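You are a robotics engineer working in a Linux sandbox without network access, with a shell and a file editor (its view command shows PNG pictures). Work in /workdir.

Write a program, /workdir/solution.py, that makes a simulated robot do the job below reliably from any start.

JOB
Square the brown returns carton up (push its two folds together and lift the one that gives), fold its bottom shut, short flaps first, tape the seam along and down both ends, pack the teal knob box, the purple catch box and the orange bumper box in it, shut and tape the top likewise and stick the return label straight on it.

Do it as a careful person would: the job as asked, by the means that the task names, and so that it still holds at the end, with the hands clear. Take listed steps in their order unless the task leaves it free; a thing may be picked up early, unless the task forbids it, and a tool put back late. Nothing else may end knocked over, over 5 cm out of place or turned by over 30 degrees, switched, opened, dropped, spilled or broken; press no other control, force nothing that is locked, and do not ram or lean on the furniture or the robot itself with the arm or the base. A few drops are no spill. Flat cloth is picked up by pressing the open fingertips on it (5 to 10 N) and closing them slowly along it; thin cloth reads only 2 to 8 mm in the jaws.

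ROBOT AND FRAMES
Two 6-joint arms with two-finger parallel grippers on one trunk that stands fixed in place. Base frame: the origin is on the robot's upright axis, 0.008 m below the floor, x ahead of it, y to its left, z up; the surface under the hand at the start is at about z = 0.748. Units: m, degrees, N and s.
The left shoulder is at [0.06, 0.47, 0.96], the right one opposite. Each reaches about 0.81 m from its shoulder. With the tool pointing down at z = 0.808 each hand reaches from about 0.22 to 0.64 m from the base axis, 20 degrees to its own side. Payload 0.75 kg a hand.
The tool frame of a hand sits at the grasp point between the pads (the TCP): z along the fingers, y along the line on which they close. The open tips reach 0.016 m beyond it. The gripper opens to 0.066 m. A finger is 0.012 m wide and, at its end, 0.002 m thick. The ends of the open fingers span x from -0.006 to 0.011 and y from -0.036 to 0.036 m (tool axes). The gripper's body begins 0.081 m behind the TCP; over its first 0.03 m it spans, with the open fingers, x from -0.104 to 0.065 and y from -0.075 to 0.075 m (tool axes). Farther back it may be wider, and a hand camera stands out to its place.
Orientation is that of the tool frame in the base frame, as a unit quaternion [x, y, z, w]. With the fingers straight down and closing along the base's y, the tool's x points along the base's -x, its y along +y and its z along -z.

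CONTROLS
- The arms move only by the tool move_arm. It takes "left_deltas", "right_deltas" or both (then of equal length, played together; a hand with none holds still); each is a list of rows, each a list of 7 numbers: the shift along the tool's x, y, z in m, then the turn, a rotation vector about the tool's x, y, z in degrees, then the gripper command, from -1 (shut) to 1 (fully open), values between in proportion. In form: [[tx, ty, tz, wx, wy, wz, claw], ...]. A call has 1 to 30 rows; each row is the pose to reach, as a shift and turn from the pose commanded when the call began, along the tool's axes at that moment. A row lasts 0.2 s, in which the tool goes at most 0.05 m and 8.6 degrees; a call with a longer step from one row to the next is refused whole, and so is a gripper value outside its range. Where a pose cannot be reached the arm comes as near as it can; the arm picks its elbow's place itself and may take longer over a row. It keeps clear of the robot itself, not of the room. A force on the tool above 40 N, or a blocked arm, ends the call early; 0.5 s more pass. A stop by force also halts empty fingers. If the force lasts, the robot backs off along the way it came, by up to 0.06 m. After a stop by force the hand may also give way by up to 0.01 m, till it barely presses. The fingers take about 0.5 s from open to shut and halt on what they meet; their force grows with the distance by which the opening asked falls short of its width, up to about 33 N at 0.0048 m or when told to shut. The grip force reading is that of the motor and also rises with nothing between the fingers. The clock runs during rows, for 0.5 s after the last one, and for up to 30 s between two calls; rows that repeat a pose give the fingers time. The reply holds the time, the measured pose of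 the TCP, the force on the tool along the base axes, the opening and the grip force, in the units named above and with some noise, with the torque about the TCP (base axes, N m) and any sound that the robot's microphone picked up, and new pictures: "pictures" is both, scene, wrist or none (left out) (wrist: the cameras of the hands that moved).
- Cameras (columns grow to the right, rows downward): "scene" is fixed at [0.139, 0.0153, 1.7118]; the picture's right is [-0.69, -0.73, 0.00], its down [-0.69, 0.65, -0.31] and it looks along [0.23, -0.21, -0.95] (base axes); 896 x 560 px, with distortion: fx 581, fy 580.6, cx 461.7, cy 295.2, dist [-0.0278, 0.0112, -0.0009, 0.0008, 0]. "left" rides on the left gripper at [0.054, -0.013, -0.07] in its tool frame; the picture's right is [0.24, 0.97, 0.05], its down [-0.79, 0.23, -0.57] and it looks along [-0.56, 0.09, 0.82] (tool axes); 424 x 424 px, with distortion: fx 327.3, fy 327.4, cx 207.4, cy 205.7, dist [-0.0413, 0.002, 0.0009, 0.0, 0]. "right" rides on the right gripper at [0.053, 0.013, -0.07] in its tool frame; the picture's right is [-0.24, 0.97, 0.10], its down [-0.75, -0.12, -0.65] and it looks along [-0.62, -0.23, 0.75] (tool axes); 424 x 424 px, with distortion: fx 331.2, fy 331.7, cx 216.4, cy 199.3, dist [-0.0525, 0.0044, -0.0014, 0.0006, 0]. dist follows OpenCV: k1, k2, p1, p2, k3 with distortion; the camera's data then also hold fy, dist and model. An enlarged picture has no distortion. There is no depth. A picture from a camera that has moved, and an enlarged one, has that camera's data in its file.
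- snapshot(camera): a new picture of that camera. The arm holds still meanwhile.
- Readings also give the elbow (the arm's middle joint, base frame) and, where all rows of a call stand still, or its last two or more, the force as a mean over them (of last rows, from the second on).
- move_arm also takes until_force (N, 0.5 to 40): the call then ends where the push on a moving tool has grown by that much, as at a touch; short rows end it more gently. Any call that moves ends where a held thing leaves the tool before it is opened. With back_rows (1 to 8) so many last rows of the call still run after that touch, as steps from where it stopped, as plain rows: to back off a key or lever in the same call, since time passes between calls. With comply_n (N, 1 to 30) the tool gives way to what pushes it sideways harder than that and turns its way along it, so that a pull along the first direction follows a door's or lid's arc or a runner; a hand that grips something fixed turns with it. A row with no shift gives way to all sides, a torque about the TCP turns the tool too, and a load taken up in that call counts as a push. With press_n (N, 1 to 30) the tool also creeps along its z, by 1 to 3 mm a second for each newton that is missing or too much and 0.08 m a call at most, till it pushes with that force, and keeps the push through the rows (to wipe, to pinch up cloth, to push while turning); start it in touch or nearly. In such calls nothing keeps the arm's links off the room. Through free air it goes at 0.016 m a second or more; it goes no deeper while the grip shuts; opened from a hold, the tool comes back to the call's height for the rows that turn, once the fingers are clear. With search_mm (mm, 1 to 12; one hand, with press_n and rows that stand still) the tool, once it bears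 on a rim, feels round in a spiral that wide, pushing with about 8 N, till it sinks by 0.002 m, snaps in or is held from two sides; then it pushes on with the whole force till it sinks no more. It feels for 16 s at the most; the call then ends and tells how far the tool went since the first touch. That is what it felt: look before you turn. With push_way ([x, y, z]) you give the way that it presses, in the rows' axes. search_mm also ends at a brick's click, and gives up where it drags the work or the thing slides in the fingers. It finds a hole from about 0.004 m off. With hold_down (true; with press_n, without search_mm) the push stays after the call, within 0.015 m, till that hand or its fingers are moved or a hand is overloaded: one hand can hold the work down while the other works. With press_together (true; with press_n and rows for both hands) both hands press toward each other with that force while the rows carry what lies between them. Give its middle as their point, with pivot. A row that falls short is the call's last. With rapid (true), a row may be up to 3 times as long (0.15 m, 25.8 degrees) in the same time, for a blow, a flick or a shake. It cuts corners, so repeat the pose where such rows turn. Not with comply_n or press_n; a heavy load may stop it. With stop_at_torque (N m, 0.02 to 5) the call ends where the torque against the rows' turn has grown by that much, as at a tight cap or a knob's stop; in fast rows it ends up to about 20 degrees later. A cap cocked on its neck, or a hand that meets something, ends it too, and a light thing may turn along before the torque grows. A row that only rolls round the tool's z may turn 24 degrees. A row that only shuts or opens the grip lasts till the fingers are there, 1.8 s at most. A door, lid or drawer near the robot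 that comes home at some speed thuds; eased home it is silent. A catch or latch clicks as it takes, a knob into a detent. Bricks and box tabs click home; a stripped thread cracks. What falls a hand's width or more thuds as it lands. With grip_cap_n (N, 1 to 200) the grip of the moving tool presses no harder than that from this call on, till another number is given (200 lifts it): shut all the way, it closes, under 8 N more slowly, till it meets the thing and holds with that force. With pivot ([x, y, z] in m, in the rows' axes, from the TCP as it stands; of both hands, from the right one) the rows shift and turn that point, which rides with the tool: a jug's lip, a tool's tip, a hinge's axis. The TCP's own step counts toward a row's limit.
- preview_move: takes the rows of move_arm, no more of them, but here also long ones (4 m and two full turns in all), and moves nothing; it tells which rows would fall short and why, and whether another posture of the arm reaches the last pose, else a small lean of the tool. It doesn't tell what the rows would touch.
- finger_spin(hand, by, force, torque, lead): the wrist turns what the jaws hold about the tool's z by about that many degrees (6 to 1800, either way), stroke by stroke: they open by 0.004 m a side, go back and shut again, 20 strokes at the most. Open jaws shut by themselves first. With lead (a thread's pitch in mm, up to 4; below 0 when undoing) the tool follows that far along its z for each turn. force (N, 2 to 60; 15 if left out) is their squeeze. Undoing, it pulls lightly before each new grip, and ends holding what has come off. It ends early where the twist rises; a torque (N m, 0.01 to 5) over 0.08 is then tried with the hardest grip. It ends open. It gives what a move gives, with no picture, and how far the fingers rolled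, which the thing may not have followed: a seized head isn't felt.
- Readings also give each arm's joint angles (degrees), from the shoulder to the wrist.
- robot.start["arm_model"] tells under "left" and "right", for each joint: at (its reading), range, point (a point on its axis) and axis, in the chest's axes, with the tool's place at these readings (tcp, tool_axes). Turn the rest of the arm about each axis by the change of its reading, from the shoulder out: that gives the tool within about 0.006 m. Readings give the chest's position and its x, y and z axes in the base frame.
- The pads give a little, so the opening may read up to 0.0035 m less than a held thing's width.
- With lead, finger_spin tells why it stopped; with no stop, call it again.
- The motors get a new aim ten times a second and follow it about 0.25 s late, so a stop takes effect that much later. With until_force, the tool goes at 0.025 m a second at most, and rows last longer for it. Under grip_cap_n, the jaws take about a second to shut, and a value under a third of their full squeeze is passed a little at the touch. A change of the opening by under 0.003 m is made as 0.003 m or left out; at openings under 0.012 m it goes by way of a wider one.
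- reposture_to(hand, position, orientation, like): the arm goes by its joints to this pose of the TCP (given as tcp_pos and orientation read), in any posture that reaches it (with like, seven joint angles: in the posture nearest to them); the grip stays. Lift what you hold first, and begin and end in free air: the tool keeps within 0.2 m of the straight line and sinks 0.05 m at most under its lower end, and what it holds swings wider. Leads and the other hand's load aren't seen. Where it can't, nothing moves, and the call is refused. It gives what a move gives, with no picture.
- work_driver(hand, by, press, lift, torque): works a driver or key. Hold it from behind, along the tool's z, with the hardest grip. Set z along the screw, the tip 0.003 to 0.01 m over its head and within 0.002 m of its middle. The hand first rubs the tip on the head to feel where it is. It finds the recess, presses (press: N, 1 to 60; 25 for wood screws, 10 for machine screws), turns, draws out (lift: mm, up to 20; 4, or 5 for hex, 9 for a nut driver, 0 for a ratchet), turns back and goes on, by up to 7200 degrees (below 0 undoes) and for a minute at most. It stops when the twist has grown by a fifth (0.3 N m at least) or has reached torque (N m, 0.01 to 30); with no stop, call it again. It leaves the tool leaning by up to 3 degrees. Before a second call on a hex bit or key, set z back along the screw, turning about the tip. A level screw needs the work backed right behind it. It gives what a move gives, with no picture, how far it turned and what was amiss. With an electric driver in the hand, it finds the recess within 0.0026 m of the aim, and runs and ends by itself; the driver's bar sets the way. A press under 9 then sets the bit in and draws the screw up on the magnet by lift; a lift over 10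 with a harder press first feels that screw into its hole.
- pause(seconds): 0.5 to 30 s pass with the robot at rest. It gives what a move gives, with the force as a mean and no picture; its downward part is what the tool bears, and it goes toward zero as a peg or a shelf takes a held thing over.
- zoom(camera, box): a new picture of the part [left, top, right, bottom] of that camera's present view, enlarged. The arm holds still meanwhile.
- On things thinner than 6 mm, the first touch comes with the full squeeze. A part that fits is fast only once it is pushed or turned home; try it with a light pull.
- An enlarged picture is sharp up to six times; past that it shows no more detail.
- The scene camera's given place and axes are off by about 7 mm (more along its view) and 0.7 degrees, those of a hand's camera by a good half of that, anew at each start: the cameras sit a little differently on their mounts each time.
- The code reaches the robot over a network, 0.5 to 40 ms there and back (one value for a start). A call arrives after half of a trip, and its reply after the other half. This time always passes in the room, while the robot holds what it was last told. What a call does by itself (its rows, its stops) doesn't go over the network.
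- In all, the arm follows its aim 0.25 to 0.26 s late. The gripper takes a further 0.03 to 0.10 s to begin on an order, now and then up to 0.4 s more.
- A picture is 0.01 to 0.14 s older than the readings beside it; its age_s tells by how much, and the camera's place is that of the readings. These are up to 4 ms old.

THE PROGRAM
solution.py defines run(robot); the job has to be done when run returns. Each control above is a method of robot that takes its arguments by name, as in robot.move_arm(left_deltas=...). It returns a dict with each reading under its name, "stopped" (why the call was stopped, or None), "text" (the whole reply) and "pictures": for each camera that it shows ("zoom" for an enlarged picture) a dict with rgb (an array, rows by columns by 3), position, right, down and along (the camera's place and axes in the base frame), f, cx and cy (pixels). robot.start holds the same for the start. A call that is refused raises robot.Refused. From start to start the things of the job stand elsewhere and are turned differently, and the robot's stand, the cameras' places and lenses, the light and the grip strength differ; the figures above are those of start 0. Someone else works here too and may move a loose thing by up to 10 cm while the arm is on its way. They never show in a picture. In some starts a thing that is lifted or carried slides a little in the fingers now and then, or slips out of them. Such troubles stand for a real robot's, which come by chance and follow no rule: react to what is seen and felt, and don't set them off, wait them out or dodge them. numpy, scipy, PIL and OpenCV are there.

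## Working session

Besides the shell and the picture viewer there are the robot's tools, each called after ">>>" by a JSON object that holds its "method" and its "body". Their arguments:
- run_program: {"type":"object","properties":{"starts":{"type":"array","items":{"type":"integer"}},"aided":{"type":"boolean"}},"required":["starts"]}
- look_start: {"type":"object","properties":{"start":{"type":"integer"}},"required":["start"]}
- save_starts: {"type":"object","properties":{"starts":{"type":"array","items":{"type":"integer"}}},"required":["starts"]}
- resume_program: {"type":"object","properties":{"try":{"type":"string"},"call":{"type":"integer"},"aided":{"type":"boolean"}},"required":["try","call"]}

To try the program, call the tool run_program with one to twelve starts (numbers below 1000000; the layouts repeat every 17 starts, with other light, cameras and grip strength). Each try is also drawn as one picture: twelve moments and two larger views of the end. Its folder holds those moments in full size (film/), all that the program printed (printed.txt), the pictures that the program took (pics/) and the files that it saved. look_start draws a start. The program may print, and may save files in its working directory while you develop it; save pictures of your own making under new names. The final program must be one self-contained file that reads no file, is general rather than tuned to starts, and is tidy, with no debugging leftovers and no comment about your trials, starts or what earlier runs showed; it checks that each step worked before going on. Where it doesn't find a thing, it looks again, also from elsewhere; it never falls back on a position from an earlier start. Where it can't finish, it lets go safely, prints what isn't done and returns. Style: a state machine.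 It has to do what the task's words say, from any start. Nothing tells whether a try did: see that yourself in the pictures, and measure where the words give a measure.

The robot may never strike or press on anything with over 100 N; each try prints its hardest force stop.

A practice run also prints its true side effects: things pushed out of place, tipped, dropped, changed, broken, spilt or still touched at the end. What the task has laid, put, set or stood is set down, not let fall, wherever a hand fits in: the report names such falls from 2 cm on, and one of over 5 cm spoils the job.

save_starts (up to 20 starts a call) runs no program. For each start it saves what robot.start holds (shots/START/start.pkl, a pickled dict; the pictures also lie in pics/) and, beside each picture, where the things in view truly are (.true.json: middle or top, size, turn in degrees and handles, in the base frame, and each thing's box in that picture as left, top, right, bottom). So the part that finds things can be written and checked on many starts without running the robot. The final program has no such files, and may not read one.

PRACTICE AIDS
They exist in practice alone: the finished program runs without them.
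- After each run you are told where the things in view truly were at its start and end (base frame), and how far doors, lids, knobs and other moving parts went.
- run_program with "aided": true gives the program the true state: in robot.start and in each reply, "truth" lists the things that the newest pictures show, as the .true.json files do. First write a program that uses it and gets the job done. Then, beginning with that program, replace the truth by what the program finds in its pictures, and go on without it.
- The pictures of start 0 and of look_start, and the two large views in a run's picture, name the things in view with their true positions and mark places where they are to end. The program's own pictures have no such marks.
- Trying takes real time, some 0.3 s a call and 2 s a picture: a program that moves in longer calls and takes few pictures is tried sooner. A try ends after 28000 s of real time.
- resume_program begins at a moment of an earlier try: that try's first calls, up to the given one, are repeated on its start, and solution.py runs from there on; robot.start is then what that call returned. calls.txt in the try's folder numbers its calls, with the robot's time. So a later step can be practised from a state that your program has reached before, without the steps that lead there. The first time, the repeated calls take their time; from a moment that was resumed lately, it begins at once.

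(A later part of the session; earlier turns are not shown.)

View /workdir/v/a.jpg

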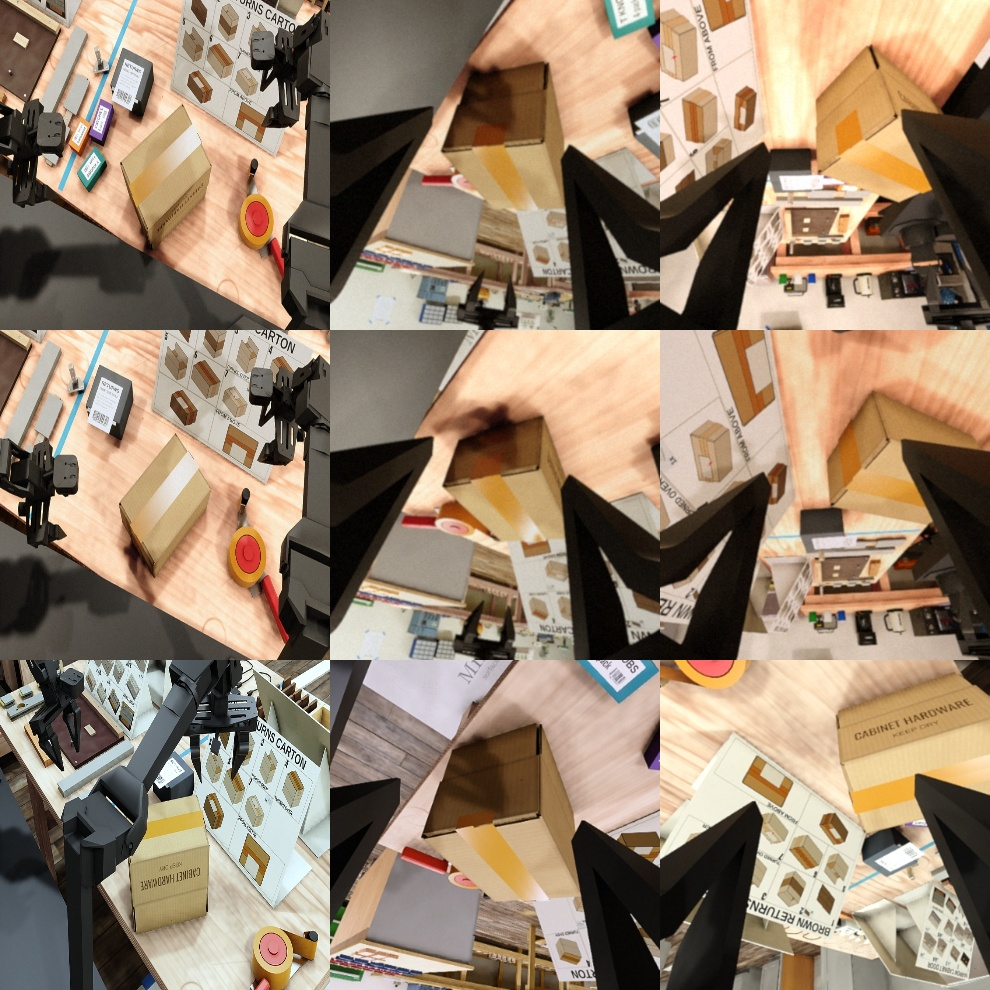

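```bash
cd /workdir; ls; wc src/*.py; cat src/p9_tape.py
```

```text
B
F
G
L
P
S
T
TC
TT
__pycache__
_e.py
build.sh
cache
dry.py
dry.sh
ed.py
exp
last.sh
mk.sh
mont.py
off.py
pics
runs
shots
sim.py
solution.py
src
start0
v
   156    664   9526 src/dev0.py
    86    708   5329 src/harness.py
   213   1046   7647 src/p1_geometry.py
   380   2127  18903 src/p2_motion.py
   210   1273  11246 src/p3_cameras.py
   152    967   7830 src/p4_fitting.py
   196   1219   9919 src/p5_things.py
   350   2079  17910 src/p6_bench.py
   438   2819  22261 src/p7_carton.py
   145    858   7125 src/p8_boxes.py
   221   1421  11597 src/p9_tape.py
   111    682   5487 src/p9b_label.py
   237    804   8888 src/p9c_job.py
    10     35    354 src/q_run.py
  2905  16702 144022 total
# ---------------------------------------------------------------- taping

GUN_WEIGHT = 4.4
GUN_GRIP = vec(-0.044, -0.017, -0.014)  # where the fingertips take the handle
GUN_HANG = GUN_GRIP - (0.003, 0, 0)  # where they hold it once it hangs
GUN_CREEP = 0.007  # how far it has slid on in them by the time it is laid down
GUN_BALLS = np.array([(x, -0.017, 0, 0.02) for x in (-0.135, -0.1, -0.065, -0.03)]
                     + [(*(GUN_ROLL + 0.028 * heading(way)), 0.032) for way in range(0, 360, 72)]
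                     + [(0.11, -0.033, 0, 0.022)] + [(*(GUN_ROLLER + z * Z), 0.015) for z in (-0.016, 0.016)])
WALL = END_FACE + ROLLER_RADIUS
TAPE_DOWN = 0.053
HANDIEST_SPOT = vec(0.345, -0.165, -33)  # x, y and yaw of the carton that suit both arms' reach best

# Lifted by its handle, the gun swings in the fingers until the handle meets the hand's camera.
GUN_IN_HAND = aim(0, 51).T
HELD_GUN = Cargo(GUN, 2 * GUN_HANDLE.half[1], GUN_WEIGHT, np.c_[(GUN_BALLS[:, :3] - GUN_HANG) @ GUN_IN_HAND.T, GUN_BALLS[:, 3]],
                 -GUN_IN_HAND @ GUN_HANG, GUN_IN_HAND @ (GUN_ROLLER - GUN_HANG), GUN_IN_HAND[:, 2])

# A stroke of the roller has stations (along, up, lean) on the way in, on the carton and on the
# way out, the force with which it bears (along, up), the rips that are heard if the tape takes
# and the spots (along, up) where the tape is then seen.
Stroke = namedtuple("Stroke", "way_in run way_out force rips spots")
UP_FAR_END = Stroke([(WALL + 0.035, -0.03, 0), (WALL + 0.02, -TAPE_DOWN, 0)],
                    [(WALL - 0.01, -TAPE_DOWN, 0), (WALL - 0.01, -0.005, 2)], [(WALL, 0, 3), (WALL, 0.032, 6)],
                    (-6, 0), 2, [(END_FACE + 0.001, up) for up in (-0.015, -0.035)])
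FAR_SEAM = Stroke([(0.097, 0.032, 8)], [(0.097, ROLLER_RADIUS, 8), (0.025, ROLLER_RADIUS, 8)], [(0.025, 0.03, 8)],
                  (0, -9), 2, [(along, 0.004) for along in (0.1, 0.08, 0.06, 0.04, 0.02)])
NEAR_SEAM = Stroke([(0.025, 0.03, 40)], [(0.03, ROLLER_RADIUS, 40), (-0.108, ROLLER_RADIUS, 52)], [(-0.112, 0.026, 56)],
                   (0, -10.5), 5, [(-along, 0.004) for along in (0, 0.02, 0.04, 0.06, 0.08, 0.1)])
DOWN_NEAR_END = Stroke([(-WALL - 0.02, 0.022, 56), (-WALL - 0.02, -0.008, 57)],
                       [(0.012 - WALL, -0.008, 58), (0.012 - WALL, -TAPE_DOWN, 58)],
                       [(-WALL - 0.025, -TAPE_DOWN + 0.005, 55), (-WALL - 0.025, 0.02, 48), (-WALL, 0.06, 35)],
                       (5.5, 0), 1, [(-END_FACE - 0.001, up) for up in (-0.015, -0.035)])
FIRST_HALF, SECOND_HALF = [UP_FAR_END, FAR_SEAM], [NEAR_SEAM, DOWN_NEAR_END]
STROKES = FIRST_HALF + SECOND_HALF


def roller_at(carton, along, up, lean, roller):
    """The hand's waypoint with the roller, given in its axes, at a place on the carton and the gun leaning back."""
    nose = sin(lean) * carton.along - cos(lean) * Z
    axes = np.column_stack([nose, np.cross(nose, carton.across), -carton.across]) @ GUN_IN_HAND.T
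    return Waypoint(carton.top(along, 0, up) - axes @ roller, axes, SHUT, bend=1 if lean < 25 else -1)


def roller_path(carton, strokes, roller=HELD_GUN.nose):
    return [roller_at(carton, *station, roller) for stroke in strokes for station in stroke.way_in + stroke.run + stroke.way_out]


def sight_gun(bench):
    """Notes from the latest views how far the gun has swung in the fingers."""
    mover = bench.mover
    place, axes = mover.true_pose(RIGHT)

    def pose(params):
        gun_axes = axes @ GUN_IN_HAND @ to_matrix(np.r_[0, params[1:]])
        return place - gun_axes @ (GUN_HANG + params[0] * Z), gun_axes

    mover.arms[RIGHT].cargo = HELD_GUN._replace(balls=NO_BALLS)
    fitter = Fitter(lambda params: assemble([GUN_SHAPE], *pose(params)), list(map(bench.eyes.correct, bench.views)), bench.others())
    swung, = fitter.search([vec(0, swing, 0) for swing in range(-10, 11)], blur=0.002)
    fit = fitter.refine(swung, vec(0.003, 2, 1))
    origin, gun_axes = pose(fit * (fitter.support(fit) > 0.25))
    aside = ((origin + gun_axes @ GUN_ROLLER - place) @ axes - HELD_GUN.nose) @ HELD_GUN.upside
    LOG("gun", fit, fitter.support(fit), aside)
    mover.arms[RIGHT].cargo = HELD_GUN._replace(nose=HELD_GUN.nose + aside * HELD_GUN.upside)


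def flap_holds(carton):
    """Ways for the open left fingertips to come down on both long flaps and press them shut."""
    for along, pitch in itertools.product((-0.04, -0.055, -0.07), (45, 40, 35)):
        yield [Waypoint(carton.top(along, 0, up), aim(carton.yaw - 12, pitch), claw, -press * Z) for up, claw, press in
               ((0.1, OPEN, 0), (0.045, OPEN, 0), (0.025, 0.6, 5), (0.004, 0.5, 13))]


def side_holds(carton):
    """Ways for the back of a left finger to press on the carton's top edge; its tip would pierce the board."""
    for swing, pitch in itertools.product((52, 47, 42), (19, 22)):
        down = Waypoint(carton.top(-0.02, 0.052, 0.005), aim(carton.yaw - swing, pitch, -90), SHUT, -11 * Z - carton.along)
        yield [moved(down, 0.06 * Z + 0.02 * carton.across), moved(down, 0.01 * Z), down]


def best_left_hold(mover, carton, ways):
    return easiest(ways(carton), lambda path: mover.ease(LEFT, path, (FLAT, CARTON)))


def work_ease(mover, carton):
    """Rates a place for the standing carton by how easily the hands fold and tape it there."""
    arm = mover.arms[RIGHT]
    cargo, arm.cargo = arm.cargo, EMPTY
    eases = [best_left_hold(mover, carton, ways)[1] for ways in (flap_holds, side_holds)]
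    eases += [best_fold(mover, carton, side)[1] for side in (FAR_END, LEFT_SIDE)]
    arm.cargo = HELD_GUN
    eases += [mover.ease(RIGHT, roller_path(carton, half), (CARTON, GUN, *BOXES)) for half in (FIRST_HALF, SECOND_HALF)]
    arm.cargo = cargo
    return min(eases)


def work_spot(bench, posture):
    """The standing carton at a place where the hands can fold and tape it."""
    return nearest_stand(bench, HANDIEST_SPOT, posture, lambda place: [bearing(RIGHT, place) - 80],
                         lambda carton: [carton.footprint(HAND_ROOM)], functools.partial(work_ease, bench.mover))


def gun_path(mover, params):
    """From above the gun's handle down to the grip on it."""
    origin, axes = pose_of(params)
    grips = [Waypoint(origin + axes @ GUN_GRIP + GUN_HALF_THICKNESS * Z, aim(params[2] + twist, pitch), 0.5)
             for twist in (0, 6, -6) for pitch in (55, 62, 70, 78)]
    return easiest(([moved(grip, 0.1 * Z), moved(grip, 0.04 * Z), grip] for grip in grips),
                   lambda path: mover.ease(RIGHT, path, (GUN, TABLE, CARTON)))[0]


def grip_gun(bench):
    mover = bench.mover
    mover.go(0.07, 2, **bench.approach(GUN, lambda: {RIGHT: gun_path(mover, bench.things[GUN].params)}))
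    mover.grip(RIGHT, SHUT, 4, grip_cap_n=200)


def lay_gun(bench, params):
    mover = bench.mover
    mover.arms[RIGHT].cargo = EMPTY
    path = gun_path(mover, slid(params, -GUN_CREEP * heading(params[2])))
    mover.arms[RIGHT].cargo = HELD_GUN
    lowering = [moved(path[-1], up * Z)._replace(claw=SHUT) for up in (0.06, 0.01, 0)]
    mover.travel(right=lowering)
    mover.go(0.07, 2, right=lowering)
    mover.arms[RIGHT].cargo, bench.things[GUN].params = EMPTY, params
    bench.note(GUN)
    mover.grip(RIGHT, path[-1].claw)
    mover.go(right=path[::-1])


def roll(bench, stroke):
    """Runs the roller through a stroke; returns how often the tape was heard coming off.

    On an end wall it bears hard enough once the gun twists in the jaws and prises them a little apart.
    """
    mover, carton = bench.mover, bench.things[CARTON]
    force, roller = stroke.force[0] * carton.along + stroke.force[1] * Z, mover.arms[RIGHT].cargo.nose
    way_in, run, way_out = ([roller_at(carton, *station, roller) for station in part] for part in stroke[:3])

    def miss():
        error = mover.error(RIGHT)
        deeper = -0.003 - error[2] if force[2] else 5 * (prised - mover.opening(RIGHT))
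        return deeper * unit(force) - 0.7 * (error @ carton.across) * carton.across

    mover.sounds.clear()
    mover.go(0.06, 0, right=way_in)
    prised = mover.opening(RIGHT) + 0.0016
    mover.go(0.06, 0, right=run[:1])
    off = mover.bear(RIGHT, force, miss)
    TRACE(mover, bench, True, carton.top())
    require(off[2] > -0.02, "the roller has missed the carton")
    mover.go(0.015, 1, right=[moved(waypoint, off)._replace(force=force) for waypoint in run])
    TRACE(mover, bench, True, carton.top())
    mover.check_hold(RIGHT)
    mover.go(0.06, 0, right=way_out)
    return mover.sounds.count("rip")


def tape_seam(bench, strokes):
    """Makes the strokes while the left hand holds the carton, and strikes each one off their list."""
    mover = bench.mover
    mover.travel(right=roller_path(bench.things[CARTON], strokes[:1]))
    ways = flap_holds if strokes[0] in FIRST_HALF else side_holds
    hold = bench.approach(CARTON, lambda: {LEFT: best_left_hold(mover, bench.things[CARTON], ways)[0]})[LEFT]
    sight_gun(bench)
    mover.go(0.05, 2, left=hold)
    require(mover.error(LEFT)[2] < 0.008, "the long flaps do not go down")
    bench.rivals = [bench.things[CARTON]]
    bench.note(CARTON, bench.things[CARTON].with_flaps(LONG_FLAPS, 90))
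    bench.glance(CARTON, [LEFT])
    for stroke in strokes.copy():
        if stroke is NEAR_SEAM and ways is flap_holds:
            lifted, hold = moved(hold[-1], 0.04 * Z), best_left_hold(mover, bench.things[CARTON], side_holds)[0]
            mover.go(0.08, left=[lifted, *hold])
            mover.change_wrist(RIGHT, roller_path(bench.things[CARTON], SECOND_HALF, mover.arms[RIGHT].cargo.nose))
        rips = roll(bench, stroke)
        LOG("rips", rips)
        if rips < stroke.rips:
            mover.go(0.06, 0, right=roller_path(bench.things[CARTON], [stroke])[:1])
            bench.glance(CARTON, [LEFT])
            rips += roll(bench, stroke)
            LOG("rips", rips)
        carton = bench.things[CARTON]
        if stroke is FAR_SEAM and not carton.taped:
            require(rips >= stroke.rips, "the tape has not taken")
            bench.note(CARTON, Carton(carton.posture, carton.params, taped=True))
        strokes.pop(0)
    mover.go(0.08, left=hold[::-1])
    bench.rivals = []


def tape_seen(carton, view, along, up):
    """Whether a view shows the carton more orange at a spot on the seam's line than to its sides."""
    spot = carton.top(along, 0, up)
    points = spot + np.multiply.outer([(-0.013, -0.006, 0.006, 0.013), (-0.055, -0.043, 0.043, 0.055)], carton.across)
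    seen = view.sees(points, carton.slabs)
    if not seen.any(1).all() or unit(view.place - spot) @ (Z if up > 0 else np.sign(along) * carton.along) < 0.3:
        return False
    tone = np.log(sample(view.rgb, view.project(points)) + 10.0)
    tape, board = (np.median(tints[shown]) for tints, shown in zip(tone[..., 0] - tone[..., 2], seen))
    SPOT(round(tape - board, 2))
    return tape - board > 0.25


def missing_strokes(bench):
    """Looks at the seam and at both ends; returns the strokes from the first to the last that has left no tape."""
    views = []
    for aside in (0, -20, 20):
        carton = bench.things[CARTON]
        for hand, end, swing in ((RIGHT, 1, -55), (LEFT, -1, 15)):
            bench.watch(carton.top(end * END_FACE), [hand], swing + aside, end * carton.along)
        carton = bench.look(CARTON)
        views += bench.views
        bare = [index for index, stroke in enumerate(STROKES) for spot in stroke.spots
                if not any(tape_seen(carton, view, *spot) for view in views)]
        LOG("bare", bare, SPOT())
        if not bare:
            return []
    return STROKES[bare[0]:bare[-1] + 1]
```

```bash
cd /workdir; cat B; cat exp/dev.py; cat src/q_run.py
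```

```text
#!/bin/bash
cd /workdir; (python3 _e.py && echo > _e.py && ./build.sh "$@" && echo built) || echo "broken (" > solution.py
def run(robot):
    robot = Spy(robot)
    if STATE: tag, job = RESTORE(robot); state = State[tag]
    else: job, state = Job(robot), State.SURVEY
    for _ in range(130):
        SAVE(state.name, job)
        if state.name in (STOP, 'DONE'): break
        try:
            state = getattr(job, state.name.lower())()
        except Exception as e:
            LOG('FAIL', '<'.join(f.name for f in traceback.extract_tb(e.__traceback__)[:0:-1] if f.name not in ('play', '_play2', 'require')), repr(e)[:150]); job.bench.eyes.scene(vec(0.42, -0.15, 0.8), 0.4); LOG('T')
            if not isinstance(e, (Setback, robot.Refused)): LOG(traceback.format_exc()[-400:]); break
            state = job.set_back(state, e)
def print(*a): LOG('PRINT', *a)
def run(robot):
    job, state = Job(robot), State.SURVEY
    setbacks = Counter()
    while state is not State.DONE:
        try:
            state = getattr(job, state.name.lower())()
        except (Setback, robot.Refused) as trouble:
            state = job.set_back(state, trouble)
    if job.to_do:
        print("Not done:", ", ".join(job.to_do))
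```

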